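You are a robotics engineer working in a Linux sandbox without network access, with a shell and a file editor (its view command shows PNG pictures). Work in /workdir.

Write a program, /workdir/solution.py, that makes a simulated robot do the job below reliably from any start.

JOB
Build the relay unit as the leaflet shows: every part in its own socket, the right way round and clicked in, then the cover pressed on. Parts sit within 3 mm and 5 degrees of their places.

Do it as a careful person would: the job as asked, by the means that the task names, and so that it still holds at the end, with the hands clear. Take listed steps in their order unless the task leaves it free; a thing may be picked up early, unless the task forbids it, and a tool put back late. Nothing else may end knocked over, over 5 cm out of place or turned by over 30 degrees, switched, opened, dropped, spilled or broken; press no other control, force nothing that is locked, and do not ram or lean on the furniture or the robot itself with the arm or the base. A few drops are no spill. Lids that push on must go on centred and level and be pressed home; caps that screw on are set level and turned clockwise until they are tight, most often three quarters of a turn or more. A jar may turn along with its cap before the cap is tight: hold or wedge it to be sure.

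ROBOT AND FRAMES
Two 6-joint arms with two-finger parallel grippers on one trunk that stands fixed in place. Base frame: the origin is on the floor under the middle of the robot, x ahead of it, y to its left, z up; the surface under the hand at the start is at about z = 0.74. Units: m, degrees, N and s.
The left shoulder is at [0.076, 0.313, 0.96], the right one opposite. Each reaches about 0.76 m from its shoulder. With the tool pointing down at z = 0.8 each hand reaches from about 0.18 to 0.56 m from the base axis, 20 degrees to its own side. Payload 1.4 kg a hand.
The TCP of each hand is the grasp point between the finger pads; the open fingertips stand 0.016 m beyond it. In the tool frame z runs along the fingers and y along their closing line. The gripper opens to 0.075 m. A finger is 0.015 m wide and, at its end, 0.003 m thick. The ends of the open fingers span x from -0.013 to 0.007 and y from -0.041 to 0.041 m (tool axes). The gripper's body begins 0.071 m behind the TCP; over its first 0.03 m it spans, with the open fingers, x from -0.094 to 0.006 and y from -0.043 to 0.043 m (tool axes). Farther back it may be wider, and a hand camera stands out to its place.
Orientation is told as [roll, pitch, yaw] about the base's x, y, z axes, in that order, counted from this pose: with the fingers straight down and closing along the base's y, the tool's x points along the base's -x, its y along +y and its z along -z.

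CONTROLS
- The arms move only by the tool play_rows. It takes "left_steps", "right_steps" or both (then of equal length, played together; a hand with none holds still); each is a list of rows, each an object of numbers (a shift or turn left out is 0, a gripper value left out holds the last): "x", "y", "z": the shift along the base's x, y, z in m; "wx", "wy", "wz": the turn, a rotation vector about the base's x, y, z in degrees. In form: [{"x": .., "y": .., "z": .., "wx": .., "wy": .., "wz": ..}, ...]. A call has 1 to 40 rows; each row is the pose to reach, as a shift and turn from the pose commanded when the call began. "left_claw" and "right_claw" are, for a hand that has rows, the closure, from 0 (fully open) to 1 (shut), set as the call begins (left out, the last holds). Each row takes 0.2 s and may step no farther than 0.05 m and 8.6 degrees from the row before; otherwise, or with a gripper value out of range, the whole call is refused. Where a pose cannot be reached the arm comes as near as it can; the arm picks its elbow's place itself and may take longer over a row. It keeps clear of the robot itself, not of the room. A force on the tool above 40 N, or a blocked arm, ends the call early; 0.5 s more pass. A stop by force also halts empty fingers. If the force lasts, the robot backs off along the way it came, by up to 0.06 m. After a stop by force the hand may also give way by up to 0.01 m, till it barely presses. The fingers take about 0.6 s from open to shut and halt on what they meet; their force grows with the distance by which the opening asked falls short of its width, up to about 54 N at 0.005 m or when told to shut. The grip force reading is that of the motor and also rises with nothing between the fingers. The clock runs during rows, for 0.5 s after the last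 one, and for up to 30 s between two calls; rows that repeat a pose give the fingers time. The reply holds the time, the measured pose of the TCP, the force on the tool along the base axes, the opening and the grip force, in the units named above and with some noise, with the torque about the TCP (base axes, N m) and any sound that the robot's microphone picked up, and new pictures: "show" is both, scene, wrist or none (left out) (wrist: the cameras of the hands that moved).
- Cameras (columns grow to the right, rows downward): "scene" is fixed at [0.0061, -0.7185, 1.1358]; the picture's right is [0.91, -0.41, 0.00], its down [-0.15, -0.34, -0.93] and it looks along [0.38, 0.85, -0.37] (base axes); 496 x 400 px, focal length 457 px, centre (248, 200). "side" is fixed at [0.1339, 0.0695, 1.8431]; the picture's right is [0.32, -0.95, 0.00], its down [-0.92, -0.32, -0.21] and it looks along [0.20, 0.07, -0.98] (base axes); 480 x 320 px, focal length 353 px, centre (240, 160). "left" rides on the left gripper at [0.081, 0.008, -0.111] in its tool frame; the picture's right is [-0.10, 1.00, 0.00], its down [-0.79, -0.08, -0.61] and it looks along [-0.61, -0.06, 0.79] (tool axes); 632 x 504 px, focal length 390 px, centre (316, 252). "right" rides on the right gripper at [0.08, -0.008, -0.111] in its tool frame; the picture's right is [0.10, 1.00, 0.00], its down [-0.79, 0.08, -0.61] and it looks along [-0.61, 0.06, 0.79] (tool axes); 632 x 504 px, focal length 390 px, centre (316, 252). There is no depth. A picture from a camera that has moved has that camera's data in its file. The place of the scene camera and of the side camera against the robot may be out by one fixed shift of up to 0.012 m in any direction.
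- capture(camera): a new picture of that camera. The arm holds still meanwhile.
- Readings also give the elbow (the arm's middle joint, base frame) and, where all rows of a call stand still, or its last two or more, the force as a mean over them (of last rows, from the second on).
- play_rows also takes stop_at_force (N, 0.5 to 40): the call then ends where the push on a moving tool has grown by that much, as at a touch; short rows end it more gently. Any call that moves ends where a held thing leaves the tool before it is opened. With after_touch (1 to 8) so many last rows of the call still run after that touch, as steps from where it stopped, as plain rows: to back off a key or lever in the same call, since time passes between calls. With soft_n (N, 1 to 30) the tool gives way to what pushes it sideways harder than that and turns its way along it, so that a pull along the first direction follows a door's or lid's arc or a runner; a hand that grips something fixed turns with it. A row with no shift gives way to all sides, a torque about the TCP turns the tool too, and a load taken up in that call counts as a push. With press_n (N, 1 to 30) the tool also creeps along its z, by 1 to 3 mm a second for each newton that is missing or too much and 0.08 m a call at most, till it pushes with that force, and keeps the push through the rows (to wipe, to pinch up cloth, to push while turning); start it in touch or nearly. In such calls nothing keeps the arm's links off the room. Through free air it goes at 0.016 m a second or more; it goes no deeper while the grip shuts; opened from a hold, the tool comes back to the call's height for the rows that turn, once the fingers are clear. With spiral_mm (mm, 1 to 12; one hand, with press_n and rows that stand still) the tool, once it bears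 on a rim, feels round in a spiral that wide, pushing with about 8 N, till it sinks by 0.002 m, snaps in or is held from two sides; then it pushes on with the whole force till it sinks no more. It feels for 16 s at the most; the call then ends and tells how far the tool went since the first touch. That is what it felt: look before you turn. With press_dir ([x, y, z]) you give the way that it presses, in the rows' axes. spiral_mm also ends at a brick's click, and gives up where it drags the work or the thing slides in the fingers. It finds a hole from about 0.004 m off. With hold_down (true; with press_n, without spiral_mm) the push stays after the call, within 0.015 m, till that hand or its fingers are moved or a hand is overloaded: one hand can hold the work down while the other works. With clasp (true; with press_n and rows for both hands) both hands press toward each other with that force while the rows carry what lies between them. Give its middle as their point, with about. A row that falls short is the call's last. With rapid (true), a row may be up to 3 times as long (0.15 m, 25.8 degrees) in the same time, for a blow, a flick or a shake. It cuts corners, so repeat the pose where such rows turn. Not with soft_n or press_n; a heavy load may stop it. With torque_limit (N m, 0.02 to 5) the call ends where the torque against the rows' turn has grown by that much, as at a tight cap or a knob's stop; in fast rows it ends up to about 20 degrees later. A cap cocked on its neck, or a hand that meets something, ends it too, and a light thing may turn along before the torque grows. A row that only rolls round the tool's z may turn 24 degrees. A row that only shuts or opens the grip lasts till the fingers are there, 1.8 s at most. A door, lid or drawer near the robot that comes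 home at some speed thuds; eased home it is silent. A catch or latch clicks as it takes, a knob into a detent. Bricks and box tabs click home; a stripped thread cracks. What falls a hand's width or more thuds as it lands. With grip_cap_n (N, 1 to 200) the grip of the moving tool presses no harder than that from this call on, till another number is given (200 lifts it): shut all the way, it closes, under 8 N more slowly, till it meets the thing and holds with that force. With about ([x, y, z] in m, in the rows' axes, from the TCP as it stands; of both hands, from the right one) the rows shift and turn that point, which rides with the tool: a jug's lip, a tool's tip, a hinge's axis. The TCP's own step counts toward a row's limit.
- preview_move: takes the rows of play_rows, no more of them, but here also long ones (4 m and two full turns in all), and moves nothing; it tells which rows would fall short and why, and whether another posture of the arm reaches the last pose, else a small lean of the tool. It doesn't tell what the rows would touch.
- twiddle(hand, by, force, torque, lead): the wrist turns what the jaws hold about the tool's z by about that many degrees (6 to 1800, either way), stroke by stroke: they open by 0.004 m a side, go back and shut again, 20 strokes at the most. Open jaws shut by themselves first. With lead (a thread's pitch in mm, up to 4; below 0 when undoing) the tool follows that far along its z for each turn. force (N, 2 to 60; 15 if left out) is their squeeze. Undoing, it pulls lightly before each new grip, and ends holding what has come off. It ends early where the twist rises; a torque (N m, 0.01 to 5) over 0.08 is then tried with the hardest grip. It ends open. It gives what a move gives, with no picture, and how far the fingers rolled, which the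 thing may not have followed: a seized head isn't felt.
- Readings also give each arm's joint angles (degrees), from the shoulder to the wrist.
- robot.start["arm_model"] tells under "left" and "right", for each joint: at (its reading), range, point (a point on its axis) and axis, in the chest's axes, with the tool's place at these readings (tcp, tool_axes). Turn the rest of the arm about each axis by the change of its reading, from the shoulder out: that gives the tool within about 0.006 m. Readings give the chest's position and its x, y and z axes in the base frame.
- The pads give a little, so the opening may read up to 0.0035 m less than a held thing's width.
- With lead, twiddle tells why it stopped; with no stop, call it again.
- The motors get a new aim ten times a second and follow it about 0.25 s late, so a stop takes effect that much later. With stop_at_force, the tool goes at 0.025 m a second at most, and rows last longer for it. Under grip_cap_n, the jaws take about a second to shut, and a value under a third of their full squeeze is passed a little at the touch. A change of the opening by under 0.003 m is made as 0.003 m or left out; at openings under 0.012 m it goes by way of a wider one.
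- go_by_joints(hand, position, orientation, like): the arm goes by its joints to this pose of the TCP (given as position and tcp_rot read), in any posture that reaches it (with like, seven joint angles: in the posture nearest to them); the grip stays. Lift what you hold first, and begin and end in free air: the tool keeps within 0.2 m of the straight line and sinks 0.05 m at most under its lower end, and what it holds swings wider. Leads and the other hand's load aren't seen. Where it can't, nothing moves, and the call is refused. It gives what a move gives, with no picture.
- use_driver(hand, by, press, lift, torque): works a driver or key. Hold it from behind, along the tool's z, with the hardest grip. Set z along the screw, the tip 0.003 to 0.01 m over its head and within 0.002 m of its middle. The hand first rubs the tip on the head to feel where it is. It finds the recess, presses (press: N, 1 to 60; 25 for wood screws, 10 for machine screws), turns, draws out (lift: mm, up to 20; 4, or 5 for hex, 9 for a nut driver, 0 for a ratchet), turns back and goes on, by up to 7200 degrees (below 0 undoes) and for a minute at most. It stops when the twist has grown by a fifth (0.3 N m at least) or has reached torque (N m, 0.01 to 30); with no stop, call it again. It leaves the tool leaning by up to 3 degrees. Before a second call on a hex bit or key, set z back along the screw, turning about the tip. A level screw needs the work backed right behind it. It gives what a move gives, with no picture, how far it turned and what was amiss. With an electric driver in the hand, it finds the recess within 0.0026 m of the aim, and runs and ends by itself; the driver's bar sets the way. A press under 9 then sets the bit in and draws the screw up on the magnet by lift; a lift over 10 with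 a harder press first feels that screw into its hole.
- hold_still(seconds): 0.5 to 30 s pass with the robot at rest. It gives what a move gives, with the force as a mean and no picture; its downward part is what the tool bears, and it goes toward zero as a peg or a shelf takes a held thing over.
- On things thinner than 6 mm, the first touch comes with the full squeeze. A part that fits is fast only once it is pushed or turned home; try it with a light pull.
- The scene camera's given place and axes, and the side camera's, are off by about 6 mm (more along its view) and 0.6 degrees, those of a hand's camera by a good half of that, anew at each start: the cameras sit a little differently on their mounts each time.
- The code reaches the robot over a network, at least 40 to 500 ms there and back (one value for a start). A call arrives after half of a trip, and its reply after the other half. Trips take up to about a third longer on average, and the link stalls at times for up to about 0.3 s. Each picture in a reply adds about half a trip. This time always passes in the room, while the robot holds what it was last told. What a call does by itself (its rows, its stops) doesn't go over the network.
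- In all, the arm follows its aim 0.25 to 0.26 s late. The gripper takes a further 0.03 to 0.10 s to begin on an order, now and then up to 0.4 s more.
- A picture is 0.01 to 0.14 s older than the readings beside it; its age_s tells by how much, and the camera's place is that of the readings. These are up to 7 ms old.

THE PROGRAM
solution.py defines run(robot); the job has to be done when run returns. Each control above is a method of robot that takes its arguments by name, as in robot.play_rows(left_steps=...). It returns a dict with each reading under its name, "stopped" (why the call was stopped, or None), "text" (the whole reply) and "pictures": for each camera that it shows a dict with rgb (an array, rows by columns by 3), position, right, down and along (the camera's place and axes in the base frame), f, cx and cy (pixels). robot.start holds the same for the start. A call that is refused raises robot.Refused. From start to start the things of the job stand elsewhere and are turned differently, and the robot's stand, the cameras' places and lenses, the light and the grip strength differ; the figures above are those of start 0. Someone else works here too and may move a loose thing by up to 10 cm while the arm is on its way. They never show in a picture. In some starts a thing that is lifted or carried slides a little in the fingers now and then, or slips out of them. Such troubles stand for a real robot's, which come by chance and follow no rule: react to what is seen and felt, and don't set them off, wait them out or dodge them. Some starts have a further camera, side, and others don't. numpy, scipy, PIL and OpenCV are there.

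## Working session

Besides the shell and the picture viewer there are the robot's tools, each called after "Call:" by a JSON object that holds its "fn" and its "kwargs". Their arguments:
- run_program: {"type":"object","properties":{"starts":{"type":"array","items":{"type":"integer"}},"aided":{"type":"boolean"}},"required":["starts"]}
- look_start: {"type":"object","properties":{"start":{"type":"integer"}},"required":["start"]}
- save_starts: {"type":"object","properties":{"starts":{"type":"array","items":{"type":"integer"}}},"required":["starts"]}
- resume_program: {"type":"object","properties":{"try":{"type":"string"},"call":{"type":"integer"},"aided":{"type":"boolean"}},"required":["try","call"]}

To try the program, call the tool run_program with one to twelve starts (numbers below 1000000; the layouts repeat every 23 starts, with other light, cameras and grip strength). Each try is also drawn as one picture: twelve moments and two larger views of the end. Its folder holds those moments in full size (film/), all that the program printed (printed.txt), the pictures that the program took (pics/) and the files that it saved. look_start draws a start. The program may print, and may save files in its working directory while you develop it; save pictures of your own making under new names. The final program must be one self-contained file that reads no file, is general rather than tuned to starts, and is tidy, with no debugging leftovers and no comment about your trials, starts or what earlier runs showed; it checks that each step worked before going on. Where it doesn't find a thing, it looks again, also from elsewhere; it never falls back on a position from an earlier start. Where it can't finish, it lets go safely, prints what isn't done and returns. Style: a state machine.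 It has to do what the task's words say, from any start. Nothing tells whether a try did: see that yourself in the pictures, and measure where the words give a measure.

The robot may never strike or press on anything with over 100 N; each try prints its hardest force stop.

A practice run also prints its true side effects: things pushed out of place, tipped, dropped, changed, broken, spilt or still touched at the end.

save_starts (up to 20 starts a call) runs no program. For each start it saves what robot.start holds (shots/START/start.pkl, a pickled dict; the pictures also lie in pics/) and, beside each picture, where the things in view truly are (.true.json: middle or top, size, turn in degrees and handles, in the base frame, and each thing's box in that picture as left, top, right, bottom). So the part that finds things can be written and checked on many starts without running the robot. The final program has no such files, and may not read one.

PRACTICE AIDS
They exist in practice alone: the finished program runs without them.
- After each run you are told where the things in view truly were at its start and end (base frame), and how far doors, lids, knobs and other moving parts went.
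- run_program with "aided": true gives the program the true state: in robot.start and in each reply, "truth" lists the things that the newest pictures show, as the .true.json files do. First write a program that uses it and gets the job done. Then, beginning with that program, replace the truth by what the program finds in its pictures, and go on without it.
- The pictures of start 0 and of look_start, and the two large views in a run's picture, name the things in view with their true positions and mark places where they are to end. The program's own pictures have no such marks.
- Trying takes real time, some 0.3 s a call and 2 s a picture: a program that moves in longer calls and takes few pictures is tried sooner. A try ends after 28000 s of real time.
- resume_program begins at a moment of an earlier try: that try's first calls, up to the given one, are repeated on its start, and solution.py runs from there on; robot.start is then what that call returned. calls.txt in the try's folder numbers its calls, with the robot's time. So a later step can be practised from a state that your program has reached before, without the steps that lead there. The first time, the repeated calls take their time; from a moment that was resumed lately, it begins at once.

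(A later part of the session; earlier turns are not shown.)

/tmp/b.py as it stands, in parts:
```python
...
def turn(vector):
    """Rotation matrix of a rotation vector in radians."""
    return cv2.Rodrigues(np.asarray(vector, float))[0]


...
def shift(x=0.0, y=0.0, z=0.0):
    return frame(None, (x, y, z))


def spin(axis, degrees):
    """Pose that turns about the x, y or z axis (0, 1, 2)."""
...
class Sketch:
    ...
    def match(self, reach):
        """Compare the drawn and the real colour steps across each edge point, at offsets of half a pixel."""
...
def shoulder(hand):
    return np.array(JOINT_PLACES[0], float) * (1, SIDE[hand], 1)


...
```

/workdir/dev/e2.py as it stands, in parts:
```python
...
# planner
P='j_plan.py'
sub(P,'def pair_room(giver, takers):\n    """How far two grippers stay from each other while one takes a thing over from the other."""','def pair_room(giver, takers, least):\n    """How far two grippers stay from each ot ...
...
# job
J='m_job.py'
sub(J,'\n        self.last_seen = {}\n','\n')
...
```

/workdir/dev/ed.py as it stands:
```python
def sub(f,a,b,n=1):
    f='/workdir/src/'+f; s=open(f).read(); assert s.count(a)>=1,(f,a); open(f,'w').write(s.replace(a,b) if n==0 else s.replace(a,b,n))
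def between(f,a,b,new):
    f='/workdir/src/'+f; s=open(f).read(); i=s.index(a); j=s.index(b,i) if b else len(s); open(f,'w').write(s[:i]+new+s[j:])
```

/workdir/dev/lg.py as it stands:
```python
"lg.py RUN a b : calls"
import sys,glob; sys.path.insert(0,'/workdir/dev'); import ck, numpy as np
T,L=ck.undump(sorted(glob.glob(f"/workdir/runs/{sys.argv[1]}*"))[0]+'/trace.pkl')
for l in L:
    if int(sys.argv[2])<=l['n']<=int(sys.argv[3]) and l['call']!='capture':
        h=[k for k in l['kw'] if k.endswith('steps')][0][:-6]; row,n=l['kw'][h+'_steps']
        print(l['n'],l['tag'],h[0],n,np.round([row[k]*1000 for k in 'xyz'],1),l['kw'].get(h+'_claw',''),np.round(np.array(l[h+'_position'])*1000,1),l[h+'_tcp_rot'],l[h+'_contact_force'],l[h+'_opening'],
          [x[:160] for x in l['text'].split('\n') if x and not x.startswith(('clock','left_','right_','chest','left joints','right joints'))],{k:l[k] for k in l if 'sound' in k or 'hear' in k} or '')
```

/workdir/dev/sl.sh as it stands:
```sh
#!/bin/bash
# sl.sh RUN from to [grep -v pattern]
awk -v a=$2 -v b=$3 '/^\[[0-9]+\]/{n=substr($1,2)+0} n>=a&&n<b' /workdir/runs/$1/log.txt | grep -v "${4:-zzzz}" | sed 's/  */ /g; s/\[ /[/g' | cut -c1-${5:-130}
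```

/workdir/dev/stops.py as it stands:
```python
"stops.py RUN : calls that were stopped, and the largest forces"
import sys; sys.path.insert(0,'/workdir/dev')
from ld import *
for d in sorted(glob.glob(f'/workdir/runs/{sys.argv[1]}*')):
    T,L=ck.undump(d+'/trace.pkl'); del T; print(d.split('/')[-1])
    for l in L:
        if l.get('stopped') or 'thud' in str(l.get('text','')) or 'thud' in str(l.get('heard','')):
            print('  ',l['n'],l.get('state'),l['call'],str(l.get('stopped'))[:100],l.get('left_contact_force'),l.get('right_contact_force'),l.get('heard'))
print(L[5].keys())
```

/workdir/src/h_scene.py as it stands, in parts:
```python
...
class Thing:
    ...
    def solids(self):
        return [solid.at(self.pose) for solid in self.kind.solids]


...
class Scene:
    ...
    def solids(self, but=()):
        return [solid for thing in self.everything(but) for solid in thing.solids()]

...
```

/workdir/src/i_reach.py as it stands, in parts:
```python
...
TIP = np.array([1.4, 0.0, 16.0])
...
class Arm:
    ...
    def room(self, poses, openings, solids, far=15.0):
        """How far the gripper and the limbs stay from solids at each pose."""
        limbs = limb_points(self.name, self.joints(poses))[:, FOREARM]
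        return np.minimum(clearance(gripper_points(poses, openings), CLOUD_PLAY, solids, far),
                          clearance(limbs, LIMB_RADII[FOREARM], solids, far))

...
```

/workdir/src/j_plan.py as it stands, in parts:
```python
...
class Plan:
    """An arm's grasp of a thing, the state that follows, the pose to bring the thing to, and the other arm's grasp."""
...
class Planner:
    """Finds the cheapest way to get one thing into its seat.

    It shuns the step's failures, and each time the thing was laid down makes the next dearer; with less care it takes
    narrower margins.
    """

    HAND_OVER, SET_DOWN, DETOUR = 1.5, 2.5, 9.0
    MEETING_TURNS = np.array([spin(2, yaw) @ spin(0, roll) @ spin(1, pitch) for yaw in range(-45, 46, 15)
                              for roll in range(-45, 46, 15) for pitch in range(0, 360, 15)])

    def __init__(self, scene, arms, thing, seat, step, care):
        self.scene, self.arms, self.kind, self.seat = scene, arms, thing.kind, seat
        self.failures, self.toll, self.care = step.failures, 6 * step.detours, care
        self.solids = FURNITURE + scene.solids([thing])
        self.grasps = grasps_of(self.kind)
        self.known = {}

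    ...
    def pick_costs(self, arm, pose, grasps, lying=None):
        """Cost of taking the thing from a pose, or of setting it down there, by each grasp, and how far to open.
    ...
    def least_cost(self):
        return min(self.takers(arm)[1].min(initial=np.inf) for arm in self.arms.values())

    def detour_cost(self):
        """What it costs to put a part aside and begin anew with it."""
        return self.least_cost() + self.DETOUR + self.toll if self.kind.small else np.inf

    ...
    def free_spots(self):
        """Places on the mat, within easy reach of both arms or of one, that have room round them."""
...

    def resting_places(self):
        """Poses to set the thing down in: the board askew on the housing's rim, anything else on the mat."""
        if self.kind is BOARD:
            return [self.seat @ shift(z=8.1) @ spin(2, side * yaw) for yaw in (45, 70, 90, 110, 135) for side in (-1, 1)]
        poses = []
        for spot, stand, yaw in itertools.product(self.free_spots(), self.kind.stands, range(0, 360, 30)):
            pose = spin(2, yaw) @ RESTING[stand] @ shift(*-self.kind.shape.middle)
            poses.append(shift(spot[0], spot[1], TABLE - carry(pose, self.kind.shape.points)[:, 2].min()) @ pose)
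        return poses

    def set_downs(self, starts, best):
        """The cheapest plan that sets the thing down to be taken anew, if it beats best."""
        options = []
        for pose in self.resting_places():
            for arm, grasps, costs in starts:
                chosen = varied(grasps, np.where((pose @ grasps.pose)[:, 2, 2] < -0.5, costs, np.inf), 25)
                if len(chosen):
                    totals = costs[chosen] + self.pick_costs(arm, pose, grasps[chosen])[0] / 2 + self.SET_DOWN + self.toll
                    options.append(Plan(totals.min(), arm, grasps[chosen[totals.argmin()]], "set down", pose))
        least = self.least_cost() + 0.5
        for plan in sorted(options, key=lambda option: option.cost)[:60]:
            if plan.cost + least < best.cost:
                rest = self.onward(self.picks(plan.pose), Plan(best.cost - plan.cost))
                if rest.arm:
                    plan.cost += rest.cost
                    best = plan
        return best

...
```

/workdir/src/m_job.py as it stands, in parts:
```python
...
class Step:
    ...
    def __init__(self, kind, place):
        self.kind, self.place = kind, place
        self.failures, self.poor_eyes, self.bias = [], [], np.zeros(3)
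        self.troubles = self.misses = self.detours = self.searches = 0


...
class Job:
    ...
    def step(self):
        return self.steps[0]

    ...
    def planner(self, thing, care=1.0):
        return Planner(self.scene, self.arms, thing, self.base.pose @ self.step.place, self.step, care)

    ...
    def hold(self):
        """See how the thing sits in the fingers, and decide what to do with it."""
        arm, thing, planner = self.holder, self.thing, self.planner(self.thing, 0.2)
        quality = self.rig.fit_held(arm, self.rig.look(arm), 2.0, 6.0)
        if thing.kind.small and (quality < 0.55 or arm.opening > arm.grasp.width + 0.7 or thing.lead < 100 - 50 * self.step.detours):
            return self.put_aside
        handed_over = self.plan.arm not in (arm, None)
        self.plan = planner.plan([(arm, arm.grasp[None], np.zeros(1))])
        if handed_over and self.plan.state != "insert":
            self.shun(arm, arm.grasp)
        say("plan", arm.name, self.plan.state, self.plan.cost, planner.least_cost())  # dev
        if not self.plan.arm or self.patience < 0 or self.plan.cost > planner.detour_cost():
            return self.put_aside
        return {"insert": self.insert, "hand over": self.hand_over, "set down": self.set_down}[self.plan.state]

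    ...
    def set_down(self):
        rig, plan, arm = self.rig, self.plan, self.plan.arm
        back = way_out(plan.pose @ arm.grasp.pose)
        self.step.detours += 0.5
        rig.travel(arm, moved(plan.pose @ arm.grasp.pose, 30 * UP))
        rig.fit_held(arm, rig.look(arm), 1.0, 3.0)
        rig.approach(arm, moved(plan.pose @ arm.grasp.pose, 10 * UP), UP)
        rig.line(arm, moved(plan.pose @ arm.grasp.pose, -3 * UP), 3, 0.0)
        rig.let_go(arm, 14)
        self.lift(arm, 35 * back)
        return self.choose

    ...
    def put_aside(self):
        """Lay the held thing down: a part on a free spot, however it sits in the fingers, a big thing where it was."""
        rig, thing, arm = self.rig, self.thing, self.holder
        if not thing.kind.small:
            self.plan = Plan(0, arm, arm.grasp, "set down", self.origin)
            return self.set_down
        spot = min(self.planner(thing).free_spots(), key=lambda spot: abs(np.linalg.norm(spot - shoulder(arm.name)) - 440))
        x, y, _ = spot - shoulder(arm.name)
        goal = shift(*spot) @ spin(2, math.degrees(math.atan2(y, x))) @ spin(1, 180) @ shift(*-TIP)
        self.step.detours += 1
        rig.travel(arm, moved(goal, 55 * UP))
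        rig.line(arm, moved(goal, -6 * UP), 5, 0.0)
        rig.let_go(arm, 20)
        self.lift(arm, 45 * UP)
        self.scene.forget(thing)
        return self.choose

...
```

```bash
cd /workdir/dev; cat > /tmp/e.py <<'EOF'
from ed import *
sub('j_plan.py','''    It shuns the step's failures, and each time the thing was laid down makes the next dearer; with less care it takes
    narrower margins.''','''    It shuns the step's failures, and each time the thing was laid down makes the next dearer, the more so if it is
    done in the same way; with less care it takes narrower margins.''')
sub('j_plan.py','''        self.failures, self.toll, self.care = step.failures, 6 * step.detours, care
''','''        self.failures, self.care = step.failures, care
        self.set_down_toll, self.detour_toll = 3 * (step.set_downs + step.detours), 2 * step.set_downs + 6 * step.detours
''')
sub('j_plan.py','self.least_cost() + self.DETOUR + self.toll if','self.least_cost() + self.DETOUR + self.detour_toll if')
sub('j_plan.py','''                    totals = costs[chosen] + self.pick_costs(arm, pose, grasps[chosen])[0] / 2 + self.SET_DOWN + self.toll
                    options.append(Plan(totals.min(), arm, grasps[chosen[totals.argmin()]], "set down", pose))
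''','''                    totals = costs[chosen] + self.pick_costs(arm, pose, grasps[chosen])[0] / 2 + self.SET_DOWN
                    options.append(Plan(totals.min() + self.set_down_toll, arm, grasps[chosen[totals.argmin()]], "set down", pose))
''')
sub('j_plan.py','''    def resting_places(self):''','''    def aside(self, arm, turn):
        """The tool's pose for laying a part on a free spot, straight down and, where there is room, rolled by a turn."""
        poses = []
        for spot in sorted(self.free_spots(), key=lambda spot: abs(np.linalg.norm(spot - shoulder(arm.name)) - 440)):
            x, y, _ = spot - shoulder(arm.name)
            poses += [shift(*spot) @ spin(2, math.degrees(math.atan2(y, x)) + roll) @ spin(1, 180) @ shift(*-TIP)
                      for roll in (turn, 0, -45, 45)]
        return poses[np.argmax(arm.room(np.array(poses), arm.opening + 20, self.solids[len(FURNITURE):], 6.0))]

    def resting_places(self):''')
sub('m_job.py','''        spot = min(self.planner(thing).free_spots(), key=lambda spot: abs(np.linalg.norm(spot - shoulder(arm.name)) - 440))
        x, y, _ = spot - shoulder(arm.name)
        goal = shift(*spot) @ spin(2, math.degrees(math.atan2(y, x))) @ spin(1, 180) @ shift(*-TIP)
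''','''        goal = self.planner(thing).aside(arm, (0, 50, -50)[self.step.detours % 3])
''')
sub('m_job.py','self.troubles = self.misses = self.detours = self.searches = 0','self.troubles = self.misses = self.set_downs = self.detours = self.searches = 0')
sub('m_job.py','self.step.detours += 0.5','self.step.set_downs += 1')
sub('m_job.py','thing.lead < 100 - 50 * self.step.detours):','thing.lead < 100 - 50 * self.step.detours - 25 * self.step.set_downs):')
EOF
PYTHONPATH=. python /tmp/e.py; cd ..; grep -n "def clearance" -A22 src/*.py | cut -c1-170; cat dev/res.sh; grep -n "patch\|setdefault\|hasattr" dev/devrun.py | head -20
```

```text
src/b_shape.py:139:def clearance(points, slack, solids, far=15.0):
src/b_shape.py-140-    """For each set of points: how far the nearest, less its slack, stays from the solids (far at the most)."""
src/b_shape.py-141-    count, size = points.shape[:2]
src/b_shape.py-142-    flat, slack = points.reshape(-1, 3), np.broadcast_to(slack, (count, size)).ravel()
src/b_shape.py-143-    least = np.full(count, far)
src/b_shape.py-144-    lows, highs = np.ascontiguousarray(flat.T - (slack + far)), np.ascontiguousarray(flat.T + (slack + far))
src/b_shape.py-145-    low, high = lows.min(1, initial=1e9), highs.max(1, initial=-1e9)
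src/b_shape.py-146-    for solid in solids:
src/b_shape.py-147-        if (solid.low < high).all() and (solid.high > low).all():
src/b_shape.py-148-            near = np.nonzero((lows[0] < solid.high[0]) & (highs[0] > solid.low[0]) & (lows[2] < solid.high[2]))[0]
src/b_shape.py-149-            near = near[(lows[1, near] < solid.high[1]) & (highs[1, near] > solid.low[1])]
src/b_shape.py-150-            np.minimum.at(least, near // size, solid.distance(flat[near]) - slack[near])
src/b_shape.py-151-    return least
#!/bin/bash
# res.sh RUN_startS call state [until-expr]
cat > /workdir/solution.py <<P
import sys; sys.path.insert(0,'/workdir/dev')
import devrun
def run(robot): devrun.run(robot,resume='/workdir/runs/$1/ck/$2_$3.pkl',limit=2400,until=lambda job,name: ${4:-False})
P
ls /workdir/runs/$1/ck/$2_$3.pkl
10:        for st in job.steps: st.__dict__.setdefault('poor_eyes',[])
```

```bash
cd /workdir; cat dev/devrun.py | head -120; python dev/stops.py 052_start239; dev/sl.sh 052_start239 960 990 'held|thing|close in|stroke' 200
```

```text
"dev runner with checkpoints"
import sys; sys.path.insert(0,'/workdir/src'); sys.path.insert(0,'/workdir/dev')
from m_job import *
import ck,time,traceback,a_base,collections
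np.set_printoptions(precision=1,suppress=True,linewidth=170)
def run(robot,resume=None,until=None,hook=None,patient=True,limit=2500):
    spy=ck.Spy(robot); t0=time.time(); troubles=[]
    if resume:
        job,name,spy.n=ck.undump(resume,spy); state=getattr(job,name)
        for st in job.steps: st.__dict__.setdefault('poor_eyes',[])
    else: job=Job(spy); state=job.survey
    def log(*a): print(*a,file=open('log.txt','a'))
    try:
        if hook: state=hook(job) or state
        while state and spy.n<limit and job.patience>-20:
            ck.dump((job,state.__name__,spy.n),f'ck/{spy.n}_{state.__name__}.pkl')
            if until and until(job,state.__name__): break
            spy.tag=state.__name__; job.patience-=1
            log(f'[{spy.n}] {time.time()-t0:.0f}s',state.__name__,job.step.kind.name if job.steps else '')
            try: state=state()
            except (Trouble,ValueError) as trouble:
                log('TROUBLE',spy.n,spy.tag,trouble); troubles.append(spy.n)
                if isinstance(trouble,ValueError): log(traceback.format_exc())
                if not patient or len(troubles)>25: break
                state=job.recover
    except Exception: log(traceback.format_exc()); print(traceback.format_exc()[-300:])
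    finally:
        ck.dump((a_base.TRACE,spy.log),'trace.pkl'); print('calls',spy.n,'troubles',len(troubles),'left',len(job.steps),'%.0fs'%(time.time()-t0))
052_start239
   695 None play_rows stopped in row 6 (left hand): the arm was blocked; the commanded pose is now the measured one [-2.7, 2.4, -0.3] [-1.4, 0.3, 0.5] None
   696 None play_rows stopped in row 13 (left hand): the arm was blocked; the commanded pose is now the measured one [1.3, 0.0, -0.6] [-0.1, 0.0, -1.0] None
   755 None play_rows stopped in row 6 (left hand): the arm was blocked; the commanded pose is now the measured one [-3.3, 3.3, 0.0] [-0.9, 0.2, -0.2] None
   756 None play_rows stopped in row 13 (left hand): the arm was blocked; the commanded pose is now the measured one [-0.9, 1.1, 0.5] [-0.2, -0.5, -0.2] None
   863 None play_rows stopped in row 7 (right hand): the arm was blocked; the commanded pose is now the measured one [-0.4, -0.1, -0.3] [1.4, 1.3, -1.2] None
   864 None play_rows stopped in row 13 (right hand): the arm was blocked; the commanded pose is now the measured one [-0.9, 0.0, -0.4] [2.3, 1.8, -0.5] None
   865 None play_rows stopped in row 13 (right hand): the arm was blocked; the commanded pose is now the measured one [-1.0, -0.6, -0.5] [0.1, 0.3, -0.1] None
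   881 None play_rows stopped in row 7 (right hand): the arm was blocked; the commanded pose is now the measured one [-1.7, -0.4, 0.4] [2.2, 0.5, 0.5] None
   882 None play_rows stopped in row 13 (right hand): the arm was blocked; the commanded pose is now the measured one [-0.3, -0.3, -0.8] [0.5, 0.6, 0.3] None
   883 None play_rows stopped in row 13 (right hand): the arm was blocked; the commanded pose is now the measured one [-1.3, -0.1, -0.5] [-0.4, 0.3, 0.3] None
   904 None play_rows stopped in row 8 (right hand): the arm was blocked; the commanded pose is now the measured one [-0.7, -0.2, -0.9] [1.0, 1.0, 0.9] None
   905 None play_rows stopped in row 13 (right hand): the arm was blocked; the commanded pose is now the measured one [-0.5, 0.1, -0.9] [0.9, 0.2, -0.4] None
   906 None play_rows stopped in row 13 (right hand): the arm was blocked; the commanded pose is now the measured one [-0.7, -0.6, 0.5] [2.2, 1.3, -0.4] None
   980 None play_rows stopped in row 9 (right hand): the force on the tool passed its limit at 43 N (the readings are from [5.0, -3.9, -1.0] [-0.6, 0.1, 1.0] None
   982 None play_rows stopped in row 8 (right hand): the force on the tool passed its limit at 46 N (the readings are from [-1.9, 0.3, -0.6] [4.5, -1.4, 0.9] None
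   983 None play_rows stopped in row 8 (right hand): the force on the tool passed its limit at 43 N (the readings are from [6.1, -1.7, -1.1] [1.1, -11.9, -1.1] None
   1051 None play_rows stopped in row 7 (right hand): the arm was blocked; the commanded pose is now the measured one [0.4, 0.6, 0.5] [1.3, 1.5, 0.7] snap
dict_keys(['stopped', 'text', 'taken', 'truth', 'n', 'call', 'kw', 'tag'])
[980] 2097s recover green fuse
[980] 2097s hold green fuse
 held 0.63 [4.9 -0.3 1.2 -1. -2.7 1.3]
 plan left None inf 15.56
[981] 2103s put_aside green fuse
TROUBLE 982 put_aside the right arm was stopped: stopped in row 8 (right hand): the force on the tool passed its limit at 46 N (the readings are from after the stop) (hand on the other arm); the comma
[982] 2104s recover green fuse
[982] 2104s put_aside green fuse
TROUBLE 983 put_aside the right arm was stopped: stopped in row 8 (right hand): the force on the tool passed its limit at 43 N (the readings are from after the stop) (hand on the other arm); the comma
[983] 2104s recover green fuse
[983] 2104s choose green fuse
[983] 2104s search green fuse
[986] 2115s choose green fuse
[986] 2115s inspect green fuse
 first 233.83 0.89 [0. 1. -0.] [381.1 37.7 742.4]
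[989] 2120s pick green fuse
 plan left hand over 24.68 tilt 15.00 grasp 1.71 18.90 0.00
 thing green fuse 0.88 [-0.3 -0.8 -1.3 0.1 -0.9 0.8]
 thing green fuse 0.88 [1. -0.5 0.4 0.1 -0.4 0.5]
 close in 14 [0.5 13. -8.3] 13.91 2.60
 thing green fuse 0.88 [-0.1 -0.4 -0.2 0.1 -0. 0.3]
 close in 14 [0.3 2.9 -0.6] 2.98 0.69
 thing green fuse 0.87 [1.4 0. 0.3 0.2 0.5 0.3]
 close in 14 [-0.8 -0.9 -1.2] 1.02 0.43
 down [1.2 0.2 -0.3] 2.50
 gripped 0.00 of 18.90 off [0.9 0.8 0.1 -0.1 -0. 0.2]
TROUBLE 1000 pick the fingers did not close on the green fuse as they should
```

```bash
cd /workdir; sed -i "s/for st in job.steps: st.__dict__.setdefault('poor_eyes',\[\])/for st in job.steps: st.__dict__.setdefault('set_downs',0); st.detours=int(st.detours)/" dev/devrun.py; dev/sl.sh 052_start239 935 979 'held|thing|stroke' 200; python dev/lg.py 052_start239 975 984 | cut -c1-250; cat src/k_rig.py
```

```text
[936] 2023s choose green fuse
[936] 2023s search green fuse
[938] 2036s choose green fuse
[938] 2036s inspect green fuse
 first 97.66 0.84 [-0. 1. -0.] [340.5 16.2 742.3]
 review 606.28 0.92 [-0. 1. -0.]
[943] 2050s pick green fuse
 plan right hand over 24.56 tilt 15.00 grasp 1.71 18.90 0.00
 thing green fuse 0.74 [-1.2 -0.6 0.5 0.3 0.5 -0.5]
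 thing green fuse 0.75 [-0.8 -0.8 -0.2 0.8 -0.6 -0.6]
 close in 14 [0.2 -0.6 -0.2] 0.66 0.51
 down [0.4 0.6 -0.5] 2.50
 gripped 17.90 of 18.90 off [-0.4 0.1 0.6 -0.1 -0.6 -0.1]
 lifted [-0.7 -0.7 -5.7]
[952] 2067s hold green fuse
 held 0.72 [1.1 0.1 -0.9 -0.1 -2.8 0.1]
 plan right hand over 22.18 15.56
[953] 2069s hand_over green fuse
 meet l False 229 0.66 [0.1 4.1 -9.2]
 meet r False 295 0.75 [0.3 -0.7 -1.7]
 meet r True 131 0.76 [0. -0. -0.]
 meet l True 84 0.87 [0.5 0.1 -1. ]
 meet l False 247 0.63 [-1.2 0.9 -4.1]
 meet r False 304 0.76 [0.4 -1. -1.2]
 meet r True 127 0.76 [0. 0. -0.5]
 meet l True 96 0.86 [0.1 0.3 -0.7]
 close in 22 [-2. 0.4 -3.5] 3.48 0.54
 meet l False 242 0.63 [-0.1 0.5 -4.5]
 meet r False 314 0.75 [0.1 -0.4 -1.9]
 meet r True 128 0.76 [0. 0. -0.4]
 meet l True 97 0.85 [0.1 0.3 -1. ]
 close in 22 [-0.6 0. -0.6] 0.73 0.25
 meet l False 219 0.63 [-1.3 0.7 -3.8]
 meet r False 306 0.73 [0.3 -1. -2. ]
 meet r True 121 0.78 [-0.4 3.3 2.9]
 meet l True 98 0.78 [-1.6 -0.1 -1.8]
 close in 0 [0.5 -4.3 1. ] 3.46 0.65
 meet l False 238 0.61 [0.7 0.4 -3.8]
 meet r False 297 0.73 [0.1 0. -1.4]
 meet r True 113 0.79 [-0.1 -0.2 1.6]
 meet l True 113 0.83 [-1.1 0. -3.5]
 close in 0 [-0.2 1.1 -0.7] 1.21 0.36
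 meet l False 238 0.61 [-0.3 0.4 -3.5]
 meet r False 302 0.73 [0.2 -0.7 -1.8]
 meet r True 122 0.78 [-0.1 -0.1 2.5]
 meet l True 101 0.80 [-0.4 -0.1 -3.6]
 close in 0 [0.9 -1.8 0.8] 2.00 0.47
 meet l False 223 0.63 [0.3 1.1 -4.8]
 meet r False 296 0.73 [0.1 -0.2 -1.1]
 meet r True 112 0.79 [-0. -0.2 1.9]
 meet l True 113 0.85 [-0.6 0. -3.6]
 close in 0 [-0.7 0.7 -1.1] 1.49 0.56
 gripped 19.60 of 18.80 off [-1.3 0.8 -0.1 0.4 -0. 0.4]
TROUBLE 980 hand_over the right arm was stopped: stopped in row 9 (right hand): the force on the tool passed its limit at 43 N (the readings are from after the stop) (hand on the other arm); the comma
977 hand_over l 1 [0. 0. 0.] 1.0 [401.2   3.1 894.3] [-4.3, -54.5, -91.9] [1.0, 0.4, 0.2] 0.0196 ['stops so far: 13'] 
978 hand_over r 1 [0. 0. 0.] 0.6413333333333333 [412.7 -15.4 854.4] [78.1, 3.9, -22.1] [1.7, 0.1, -1.3] 0.0266 ['stops so far: 13'] 
979 hand_over r 8 [-19.3 -45.8   6.1]  [403.1 -47.5 865.8] [78.4, 2.7, -24.5] [3.1, 13.3, -0.1] 0.0269 ['stops so far: 13'] 
980 hand_over r 18 [-119.5 -365.8   88.8]  [ 419.3 -111.6  918.5] [66.3, -7.6, -20.8] [-0.6, 0.1, 1.0] 0.0266 ['stops so far: 14, the hardest at 43 N', 'stopped in row 9 (right hand): the force on the tool passed its limit at 43 N (the readings are f
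982 put_aside r 14 [-139.5 -307.    35.1]  [ 406.6 -170.7  952.1] [54.7, -4.9, -18.0] [4.5, -1.4, 0.9] 0.0308 ['stops so far: 15, the hardest at 46 N', 'stopped in row 8 (right hand): the force on the tool passed its limit at 46 N (the readings are f
983 put_aside r 11 [-126.8 -247.9    1.5]  [ 367.5 -270.5  958.4] [34.5, 1.4, -25.4] [1.1, -11.9, -1.1] 0.0339 ['stops so far: 16, the hardest at 46 N', 'stopped in row 8 (right hand): the force on the tool passed its limit at 43 N (the readings are 
984 search l 28 [-121.4  426.9   55.5]  [ 256.9  246.2 1036.7] [8.4, -19.2, -2.7] [1.3, -0.5, 1.4] 0.0 ['stops so far: 16, the hardest at 46 N'] 
from j_plan import *

# ----------------------------------------------------------------------------- the robot's controls

STRAY_THINGS = box(3000, 3000, TABLE - 200, TABLE + 32)
# The push, in N, that an arm keeps after it was blocked.
BLOCKED_PUSH = 2.0


class Trouble(Exception):
    """A move or a check did not go as it should."""


def camera_pose(picture):
    along = unit(picture["along"])
    right = unit(np.cross(picture["down"], along))
    return frame(np.c_[right, np.cross(along, right), along], 1000 * np.array(picture["position"]))


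def between(start, goal, mm, degrees=4.0, least=1):
    """Poses along the straight line to a goal, so far apart at most."""
    count = math.ceil(max(*np.divide(apart(start, goal), (mm, degrees)), least, 1))
    return [blend(start, goal, (i + 1) / count) for i in range(count)]


def paced(hand, aims):
    """The rows' poses from the first aim on; a stretched arm swings unless its elbow moves slowly and may settle."""
    elbows = joints_for(hand, np.array(aims))[:, 2]
    counts = np.abs(np.diff(elbows)) / np.interp(np.minimum(elbows[1:], elbows[:-1]), (28, 40, 55), (0.6, 1.2, 9))
    poses = sum((between(a, b, 48, 8.3, count) for a, b, count in zip(aims, aims[1:], counts)), [])
    return poses + aims[-1:] * (5 if elbows[-1] < 45 and len(poses) > 1 else 0)


class Rig:
    """Moves the arms to true poses and takes pictures."""

    def __init__(self, robot, scene):
        self.robot, self.scene = robot, scene
        self.arms = {name: Arm(name, scene.calibration) for name in SIDE}
        self.clicks = 0
        self.note(robot.start)
        for arm in self.arms.values():
            arm.aim = arm.reading
            self.find_mount(arm, robot.start["pictures"][arm.name])

    def other(self, arm):
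        return self.arms[OTHER[arm.name]]

    def note(self, reply):
        for name, arm in self.arms.items():
            roll, pitch, yaw = reply[name + "_tcp_rot"]
            turned = spin(2, yaw) @ spin(1, pitch) @ spin(0, roll) @ spin(1, 180)
            arm.reading = shift(*1000 * np.array(reply[name + "_position"])) @ turned
            arm.opening = 1000 * reply[name + "_opening"]
            arm.force = np.array(reply[name + "_contact_force"])
            if arm.held:
                arm.held.pose = arm.tool @ inverse(arm.grasp.pose)

    @staticmethod
    def find_mount(arm, picture):
        """Find where the camera truly sits, from its view of the open fingers."""
        nominal = inverse(camera_pose(picture)) @ arm.reading
        view = View(picture, np.eye(4))
        view.blockers = [(PALM, nominal)]
        fits = [fit_pose(fingers_shape(OPEN), nominal @ shift(x, y), [view], (14, 7, 3, 2), nominal, stiffness(3, 0.3), blind=0)
                for x, y in itertools.product((-3, 0, 3), repeat=2)]
        arm.mount = max(fits, key=lambda fit: fit.quality).pose

    def look(self, arm):
        picture = self.robot.capture(camera=arm.name)["pictures"][arm.name]
        view = View(picture, None)
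        view.hand, view.mount, view.joints = arm.name, arm.mount, joints_for(arm.name, arm.reading)
        view.blockers = [(fingers_shape(round(2 * arm.opening) / 2), arm.mount), (PALM, arm.mount)]
        self.scene.place_views([view])
        view.number = self.robot.n  # dev
        if balance(view):
            arm.gain = view.gain
        view.gain = arm.gain
        return view

    def play(self, arm, aims, **options):
        """Play rows through poses, given as readings; return why they ended early, if they did."""
        poses = paced(arm.name, [arm.aim, *aims])
        for some in (poses[first:first + 40] for first in range(0, len(poses), 40)):
            steps = [np.r_[(aim - arm.aim)[:3, 3] / 1000, np.degrees(turn_of(aim[:3, :3] @ arm.aim[:3, :3].T))] for aim in some]
            rows = [dict(zip(("x", "y", "z", "wx", "wy", "wz"), step.tolist())) for step in steps]
            try:
                reply = self.robot.play_rows(**{arm.name + "_steps": rows}, **options)
            except self.robot.Refused as refusal:
                raise Trouble(f"a move was refused: {refusal}") from refusal
            self.note(reply)
            self.clicks += any(sound in reply["text"] for sound in ("snap", "click"))
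            stopped = reply["stopped"] or ("out of reach" if "out of reach" in reply["text"] else None)
            arm.aim = arm.reading if stopped else some[-1]
            if stopped:
                return stopped
        return None

    def follow(self, arm, poses, learn=0.6):
        """Move through true poses; a share of what the arm falls short by is made up for in the next move."""
        aims = self.scene.calibration.readings_for(arm.name, poses)
        stopped = self.play(arm, aims + aims[-1:])
        if stopped:
            raise Trouble(f"the {arm.name} arm was stopped: {stopped}")
        arm.aim = blend(arm.aim, arm.reading, learn)

    def line(self, arm, goal, mm=12.0, learn=0.6):
        """Move straight to a pose, by so many mm a row."""
        self.follow(arm, between(arm.tool, goal, mm), learn)

    def approach(self, arm, goal, back):
        """Come to a pose slowly from behind it, so that the joints' friction leaves the same error each time."""
        behind = moved(goal, 14 * back)
        self.follow(arm, between(arm.tool, behind, 12) + between(behind, goal, 3), 0.8)

    @staticmethod
    def bent(arm, reading, point, newtons):
        """The joint angles to aim at so that a point in the tool's frame pushes down: the joints are springs."""
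        joints = joints_for(arm.name, reading)
        levers = (step_map(shift(*point)) @ jacobian(links(arm.name, joints)))[:3] / 1000
        bend = np.degrees(np.degrees(-newtons * reading[2, :3] @ levers) / JOINT_STIFFNESS)
        return joints + bend * min(1, 165 / (apart(reading, links(arm.name, joints + bend)[-1])[0] + 1e-9))

    def lean(self, arm, point, newtons):
        """Push down at a point where the hand bears on something; a push that is cut short goes on as it is felt."""
        point = carry(inverse(arm.tool), point)
        start, goal = joints_for(arm.name, arm.aim), self.bent(arm, arm.reading, point, newtons)
        distance, degrees = apart(arm.aim, links(arm.name, goal)[-1])
        count = math.ceil(max(distance / 14, degrees / 2.5, 2))
        shares = np.minimum(1, np.arange(1, count + 3) / count)[:, None]
        stopped = self.play(arm, list(links(arm.name, start + shares * (goal - start))[-1]))
        if stopped:
            left = arm.force[2] if stopped == "out of reach" else BLOCKED_PUSH
            arm.aim = links(arm.name, self.bent(arm, arm.reading, point, left))[-1]

    def rake(self, arm, start, pull, newtons):
        """Draw the fingertips from a pose along the bench while they push down; each stroke makes up for their lag."""
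        lead = np.zeros(3)
        for share in [*np.linspace(0, 1, math.ceil(np.linalg.norm(pull) / 9) + 1), 1, 1]:
            reading = self.scene.calibration.readings_for(arm.name, [moved(start, share * pull + lead)])[0]
            stopped = self.play(arm, [links(arm.name, self.bent(arm, reading, TIP, newtons))[-1]] * 2)
            lag = (carry(start, TIP) + share * pull - carry(arm.tool, TIP)) * (1, 1, 0)
            lead += 0.8 * lag
            say("stroke", lag, lead, carry(arm.tool, TIP)[2], arm.force)  # dev
            if stopped or np.linalg.norm(lag) > 24 or (share == 1 and np.linalg.norm(lag) < 3):
                break
        self.lean(arm, carry(arm.tool, TIP), 0)

    def set_opening(self, arm, opening):
        arm.shut = opening == 0
        self.play(arm, [arm.aim], **{arm.name + "_claw": float(1 - opening / OPEN)})

    def route(self, arm, goal):
        """Poses along a free way to a goal, or None; an empty hand that might be in the way goes home first."""
        other, start, leaflet = self.other(arm), arm.tool, self.scene.fixtures.get("leaflet")
        if not other.held and apart(other.tool, other.home)[0] > 30 and not np.allclose(goal, arm.home):
            self.travel(other, other.home)
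        groups = [TRUNK, BENCH, self.scene.solids([arm.held, leaflet]), leaflet.solids() if leaflet else [], [STRAY_THINGS]]
        raised = [shift(z=height) @ pose for height in (40, 90) for pose in (start, goal)]
        middle = shift(270, SIDE[arm.name] * 180, TABLE + 200) @ spin(2, SIDE[arm.name] * -30) @ spin(1, 180)
        drawn_in = moved(start, 50 * UP + 110 * unit((shoulder(arm.name) - start[:3, 3]) * (1, 1, 0)))
        detours = [[], raised[:2], raised[2:], [middle], [drawn_in], [arm.home], [raised[0], arm.home, raised[1]]]
        detours += [[pose, arm.home] for pose in arm.roomy_poses(start, sum(groups, []))]
        rooms = [arm.room(np.array([start, goal, *stops]), arm.opening, sum(groups[:-1], []), 3.0) for stops in detours]
        detours = [stops for stops, room in zip(detours, rooms)
                   if room.min() == room[:2].min() and all(np.isfinite(arm.strain(stop, 0.5)) for stop in stops)]
        for (wanted, count), stops in itertools.product(((22, 5), (10, 5), (3, 4)), detours):
            poses = [start, *stops, goal]
            ways = (arm.way(a, b, groups[:count], other, wanted) for a, b in zip(poses, poses[1:]))
            legs = list(itertools.takewhile(bool, ways))
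            if len(legs) > len(stops):
                return sum(legs, [])
        return None

    def travel(self, arm, goal):
        poses = self.route(arm, goal)
        if poses is None:
            raise Trouble(f"the {arm.name} arm found no free way")
        self.follow(arm, poses)

    def view_of(self, point, distance, earlier=()):
        """Look at a point with the free hand that sees it best."""
        options = []
        for arm in (arm for arm in self.arms.values() if not arm.held):
            other = self.other(arm)
            solids = FURNITURE + self.scene.solids() + [solid.at(other.tool) for solid in BODY if other.held]
            poses, costs = arm.viewpoints(point, distance, solids, earlier)
            if other.held and len(poses):
                costs += tight(arm.room_to(other, poses), 55, 0.5)
            options += [(costs[i], arm, poses[i]) for i in np.argsort(costs)[:3] if np.isfinite(costs[i])]
        for _, arm, pose in sorted(options, key=lambda option: option[0]):
            poses = self.route(arm, pose)
            if poses:
                self.follow(arm, poses)
                return self.look(arm)
        raise Trouble("no hand can see the spot")
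```

```bash
cd /workdir; cat src/l_hand.py
```

```text
from k_rig import *

# ----------------------------------------------------------------------------- working by sight


def squared(kind, grip, pose):
    """The tool's pose in a thing's frame, turned and shifted so that the pads lie on the faces of a grip."""
    axis, solid = kind.grips[grip]
    touch = carry(pose, (0, 0, 10))
    closing = np.eye(3)[axis] * np.sign(pose[axis, 1])
    centred = np.where(np.arange(3) == axis, (solid.low + solid.high) / 2, touch)
    fingers = unit(pose[:3, 2] - closing * (pose[:3, 2] @ closing))
    return frame(np.c_[np.cross(closing, fingers), closing, fingers], centred - 10 * fingers)


def single_grasp(kind, grip, pose):
    return Grasps(kind, pose[None], np.array([grip]))[0]


def grip_trust(grasp, mm, degrees):
    """Information matrix of a held thing's pose: it can only slide and turn between the pads.

    A thin thing is seen edge on, which does not show its turn; that is left as it was.
    """
    to_touch = step_map(grasp.pose @ shift(z=10))
    return to_touch.T @ stiffness((mm, 0.15, mm), (0.4, degrees if grasp.width > 8 else 0.05, 0.4)) @ to_touch


def ray_doubt(pose, point, eye, across, along, degrees):
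    """Covariance of a pose of which a point is known better across a camera's ray than along it."""
    ray, back = unit(carry(pose, point) - eye) @ pose[:3, :3], step_map(shift(*-point))
    doubt = np.linalg.inv(stiffness(across, degrees))
    doubt[:3, :3] += along ** 2 * np.outer(ray, ray)
    return back @ doubt @ back.T


class Hands(Rig):
    """Takes, follows and releases things with the help of the hands' cameras."""

    def close_in(self, arm, goal, locate, back, height, tolerance):
        """Bring the tool to a height behind a pose, which locate finds anew each time; return that pose."""
        for attempt in range(6):
            self.approach(arm, moved(goal, height * back), back)
            goal = locate()
            miss = carry(goal, TIP) + height * back - carry(arm.tool, TIP)
            say("close in", height, miss, np.linalg.norm(np.cross(miss, back)), apart(goal, arm.tool)[1])  # dev
            worst = max(np.linalg.norm(np.cross(miss, back)), abs(miss @ back) / 3, apart(goal, arm.tool)[1] / 2)
            if worst < tolerance * (1 + 0.2 * attempt):
                break
        return goal

    def take(self, arm, thing, grasp, spare):
        """Shut the fingers on a thing that lies between them; they may stay spare mm wider than its grip."""
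        pose = inverse(thing.pose) @ arm.tool
        arm.grasp = single_grasp(grasp.kind, grasp.grip, squared(grasp.kind, grasp.grip, pose))
        self.set_opening(arm, 0)
        say("gripped", arm.opening, "of", grasp.width, "off", step_to(grasp.pose, pose) / STEP_UNITS)  # dev
        if arm.emptied or arm.opening > grasp.width + spare:
            raise Trouble(f"the fingers did not close on the {thing.kind.name} as they should")
        arm.held, thing.in_hand = thing, True

    def let_go(self, arm, by):
        self.set_opening(arm, arm.grasp.opened(by))
        arm.held.in_hand, arm.held = self.other(arm).held is arm.held, None

    @staticmethod
    def held_at(arm, view, pose):
        arm.grasp, arm.held.pose = single_grasp(arm.held.kind, arm.grasp.grip, inverse(pose) @ view.tool), pose

    def fit_held(self, arm, view, mm, degrees):
        """Find the held thing between the fingers and tell how well; unless it has slid, its distance counts only in part.

        If other things hide most of it, it is taken to sit as it did.
        """
        kind, grasp = arm.held.kind, arm.grasp
        if arm.emptied:
            raise Trouble(f"the {kind.name} has left the fingers")
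        square = single_grasp(kind, grasp.grip, squared(kind, grasp.grip, grasp.pose))
        prior, trust = view.tool @ inverse(square.pose), grip_trust(square, mm, degrees)
        others = self.scene.shapes_near(arm.held)
        seen, whole = (Sketch(view, kind.shape, prior, 2, False, some).count for some in (others, []))
        if seen < 0.45 * whole:
            say("hidden", seen, whole)  # dev
            return 0.7
        slides = (0, -4, 4, -8, 8) if mm > 1 else (0, -4, 4)
        starts = [view.tool @ shift(x, 0, z + 10) @ spin(1, angle) @ shift(z=-10) @ inverse(grasp.pose)
                  for x, z, angle in sorted(itertools.product(slides, slides, (0, -12, 12)), key=np.linalg.norm)]

        def attempt(start, hold):
            fit = fit_pose(kind.shape, start, [view], (8, 4, 2), prior, hold, others if seen < 0.8 * whole else [])
            step = step_to(prior, fit.pose)
            fit.quality -= np.clip(0.05 * (math.sqrt(step @ trust @ step) - 1), 0, 0.13)
            return fit

        best = best_fit(map(attempt, starts[:1] + starts, [trust, grip_trust(square, mm, 0.3)] + [trust / 4] * len(starts)), 0.72)
        trace("held", view, kind.shape, best.pose, best.quality)  # dev
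        say("held", best.quality, step_to(grasp.pose, inverse(best.pose) @ view.tool) / STEP_UNITS)  # dev
        if best.quality < 0.35:
            raise Trouble(f"the {kind.name} in the hand could not be made out")
        middle = carry(best.pose, kind.shape.middle)
        ray, change = unit(middle - view.pose[:3, 3]), middle - carry(prior, kind.shape.middle)
        if kind.small and np.linalg.norm(np.cross(change, ray)) < max(0.8, mm):
            best.pose = moved(best.pose, -0.6 * (change @ ray) * ray)
        self.held_at(arm, view, best.pose)
        return best.quality

    def fit_thing(self, thing, view, mm, degrees, good=0.7):
        """Find a thing that stands still near its known pose."""
        shape, trust = thing.kind.shape, np.linalg.inv(about_middle(thing.kind, thing.pose, mm, degrees))
        others = self.scene.shapes_near(thing)

        def fits():
            for reaches in ((6, 3, 2), (18, 9, 4, 2)):
                yield fit_pose(shape, thing.pose, [view], reaches, thing.pose, trust, others, len(reaches) - 2)
            evidence = thing.kind.small and self.scene.evidence(view, thing.middle, thing.kind.radius, [thing])
            if evidence and evidence.valid:
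                start = evidence.slide(shape, thing.pose)[1]
                yield fit_pose(shape, start, [view], (6, 3, 2), start, trust, others, 1)

        best = best_fit(fits(), good)
        trace("thing", view, thing.kind.shape, best.pose, best.quality)  # dev
        say("thing", thing.kind.name, best.quality, step_to(thing.pose, best.pose) / STEP_UNITS)  # dev
        if best.quality < good - 0.15:
            raise Trouble(f"the {thing.kind.name} is not where it was")
        thing.pose = best.pose

    def side_view(self, arm, thing):
        """The other hand's picture of a thing at an arm's fingers, placed so that it shows the thing at its known pose."""
        view, known = self.look(self.other(arm)), thing.pose
        view.blockers += [(shape, inverse(view.pose) @ arm.tool) for shape in (fingers_shape(round(arm.opening)), PALM)]
        self.fit_thing(thing, view, 4.0, 2.0)
        view.pose, thing.pose = known @ inverse(thing.pose) @ view.pose, known
        return view

    def fit_meeting(self, giver, taker, offset):
        """Find an offered thing and each hand's fingers in the two hands' pictures.

        offset carries the taker's poses into the giver's frame; it is returned anew.
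        """
        own, theirs, thing = self.look(giver), self.look(taker), giver.held
        shapes = {arm: fingers_shape(round(2 * arm.opening) / 2) for arm in (giver, taker)} | {thing: thing.kind.shape}
        poses = {giver: own.tool, taker: offset @ theirs.tool, thing: own.tool @ inverse(giver.grasp.pose)}
        info = np.zeros((12, 12))
        info[:6, :6], info[6:, 6:] = grip_trust(giver.grasp, 2.0, 3.0), stiffness(3.0, 0.7)
        for view, target in ((theirs, giver), (own, taker), (own, thing), (theirs, thing)):
            theirs.pose, pose = poses[taker] @ inverse(taker.mount), poses[target]
            rows = np.c_[np.eye(6) * (target is thing), np.eye(6) * (target is taker)]
            rows[:, 6:] -= step_map(inverse(poses[taker]) @ pose) * (view is theirs)
            point, along, degrees = (thing.kind.shape.middle, 2.5, 1.0) if target is thing else (TIP, 6.0, 2.0)
            noise = ray_doubt(pose, point, view.pose[:3, 3], 0.25, along, degrees)
            trust = np.linalg.inv(rows @ np.linalg.inv(info) @ rows.T + noise / 4)
            others = [(shapes[key], poses[key]) for key in poses if key not in (target, self.arms[view.hand])]
            ray = unit(pose[:3, 3] - (own if view is theirs else theirs).pose[:3, 3])
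            offsets, reaches = [0 * ray, -2.5 * ray, 2.5 * ray], (12, 6, 3, 2)
            if target is thing:
                offsets, reaches = offsets + [mm * axis for axis in view.pose[:3, :2].T for mm in (-5, 5)], reaches[1:]
            fit = best_fit((fit_pose(shapes[target], moved(pose, by), [view], reaches, pose, trust, others) for by in offsets), 0.78)
            trace("meet", view, shapes[target], fit.pose, fit.quality)  # dev
            say("meet", view.hand[0], target is thing, fit.count, fit.quality, (carry(fit.pose, point) - carry(pose, point)) @ view.pose[:3, :3])  # dev
            if fit.quality > (0.45 if target is thing else 0.6):
                weight = np.linalg.inv(4 * np.linalg.inv(fit.info + stiffness(50, 30)) + noise)
                info += rows.T @ weight @ rows
                change = np.linalg.solve(info, rows.T @ weight @ step_to(pose, fit.pose))
                poses[thing], poses[taker] = nudge(poses[thing], change[:6]), nudge(poses[taker], change[6:])
            elif view is own and target is thing:
                self.fit_held(giver, own, 2.0, 6.0)
                poses[thing] = thing.pose
            elif target is thing and fit.count > 40 and fit.quality < 0.4:
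                raise Trouble(f"the {thing.kind.name} does not look to the other hand as it should")
        self.held_at(giver, own, poses[thing])
        return poses[taker] @ inverse(theirs.tool)
```

```bash
cd /workdir; cat > /tmp/g.py <<'EOF'
import glob,re,collections,numpy as np
D=collections.defaultdict(list)
for f in sorted(glob.glob('runs/0[45]*/log.txt')):
    st=''
    for l in open(f):
        m=re.match(r'\[(\d+)\] \d+s (\w+) (.*)',l)
        if m: st=m.groups()
        m=re.match(r' gripped ([\d.]+) of ([\d.]+)',l)
        if m and st[1]=='hand_over':
            o,w=map(float,m.groups()); D[(st[2].split()[-1],w)].append((round(o-w,1),f[5:17],st[0]))
for k in sorted(D):
    v=sorted(D[k]); print(k,len(v),'med',v[len(v)//2][0],'low',[x[0] for x in v[:3]],'top',v[-4:][::-1])
EOF
python /tmp/g.py
```

```text
(no output)
```

```bash
cd /workdir; ls runs | head -3; grep -c gripped runs/05*/log.txt | head -5; grep -n "hand_over" runs/052_start239/log.txt | head -3; python /tmp/g.py; sed -i 's/for k in sorted(D):/print(len(D))\nfor k in sorted(D):/' /tmp/g.py; python /tmp/g.py; grep -m2 gripped runs/052_start239/log.txt | cat -A
```

```text
003_start1
004_start1
005_start1
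runs/050_start230/log.txt:32
runs/050_start232/log.txt:38
runs/050_start234/log.txt:34
runs/050_start236/log.txt:33
runs/050_start237/log.txt:47
83:[102] 330s hand_over orange relay
167:[173] 501s hand_over blue relay
245:[241] 625s hand_over blue relay
0
    gripped 27.70 of 27.90 off [-0.   1.   0.1 -0.  -0.1 -0.1]$
    gripped 28.00 of 29.30 off [0.6 0.  0.5 0.  0.2 0. ]$
```

```bash
cd /workdir; sed -i "s/r' gripped/r' +gripped/" /tmp/g.py; python /tmp/g.py
```

```text
10
('block', 13.7) 126 med -0.9 low [-13.7, -1.2, -1.2] top [(-0.7, '052_start248', '669'), (-0.7, '052_start242', '571'), (-0.7, '052_start235', '811'), (-0.7, '052_start235', '727')]
('block', 15.7) 75 med -0.9 low [-15.7, -15.7, -1.1] top [(4.4, '047_start219', '708'), (-0.6, '052_start239', '1206'), (-0.6, '047_start211', '728'), (-0.7, '052_start251', '735')]
('cover', 45.6) 9 med -0.8 low [-0.9, -0.8, -0.8] top [(-0.7, '050_start240', '1154'), (-0.7, '047_start216', '1328'), (-0.8, '052_start260', '1459'), (-0.8, '052_start239', '1413')]
('fuse', 4.8) 199 med -1.0 low [-4.8, -1.2, -1.2] top [(-0.6, '052_start251', '536'), (-0.6, '050_start232', '667'), (-0.7, '052_start260', '571'), (-0.7, '052_start260', '369')]
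('fuse', 18.8) 22 med -1.3 low [-1.4, -1.4, -1.4] top [(0.8, '052_start239', '953'), (-1.0, '052_start260', '845'), (-1.1, '050_start240', '472'), (-1.1, '042_start9/l', '996')]
('module', 20.0) 8 med -1.1 low [-1.4, -1.3, -1.3] top [(4.0, '041_start13/', '866'), (0.7, '050_start238', '897'), (0.7, '044_start229', '1039'), (-1.1, '050_start234', '963')]
('relay', 13.1) 132 med -1.0 low [-1.3, -1.3, -1.3] top [(-0.8, '050_start237', '288'), (-0.8, '044_start225', '149'), (-0.9, '052_start260', '102'), (-0.9, '052_start251', '266')]
('relay', 29.3) 53 med -1.4 low [-1.7, -1.6, -1.6] top [(-1.0, '044_start225', '290'), (-1.1, '052_start251', '218'), (-1.1, '052_start250', '103'), (-1.1, '052_start231', '157')]
('sink', 20.0) 2 med -0.9 low [-0.9, -0.9] top [(-0.9, '050_start234', '909'), (-0.9, '047_start211', '783')]
('sink', 32.0) 1 med -1.1 low [-1.1] top [(-1.1, '050_start240', '1033')]
```

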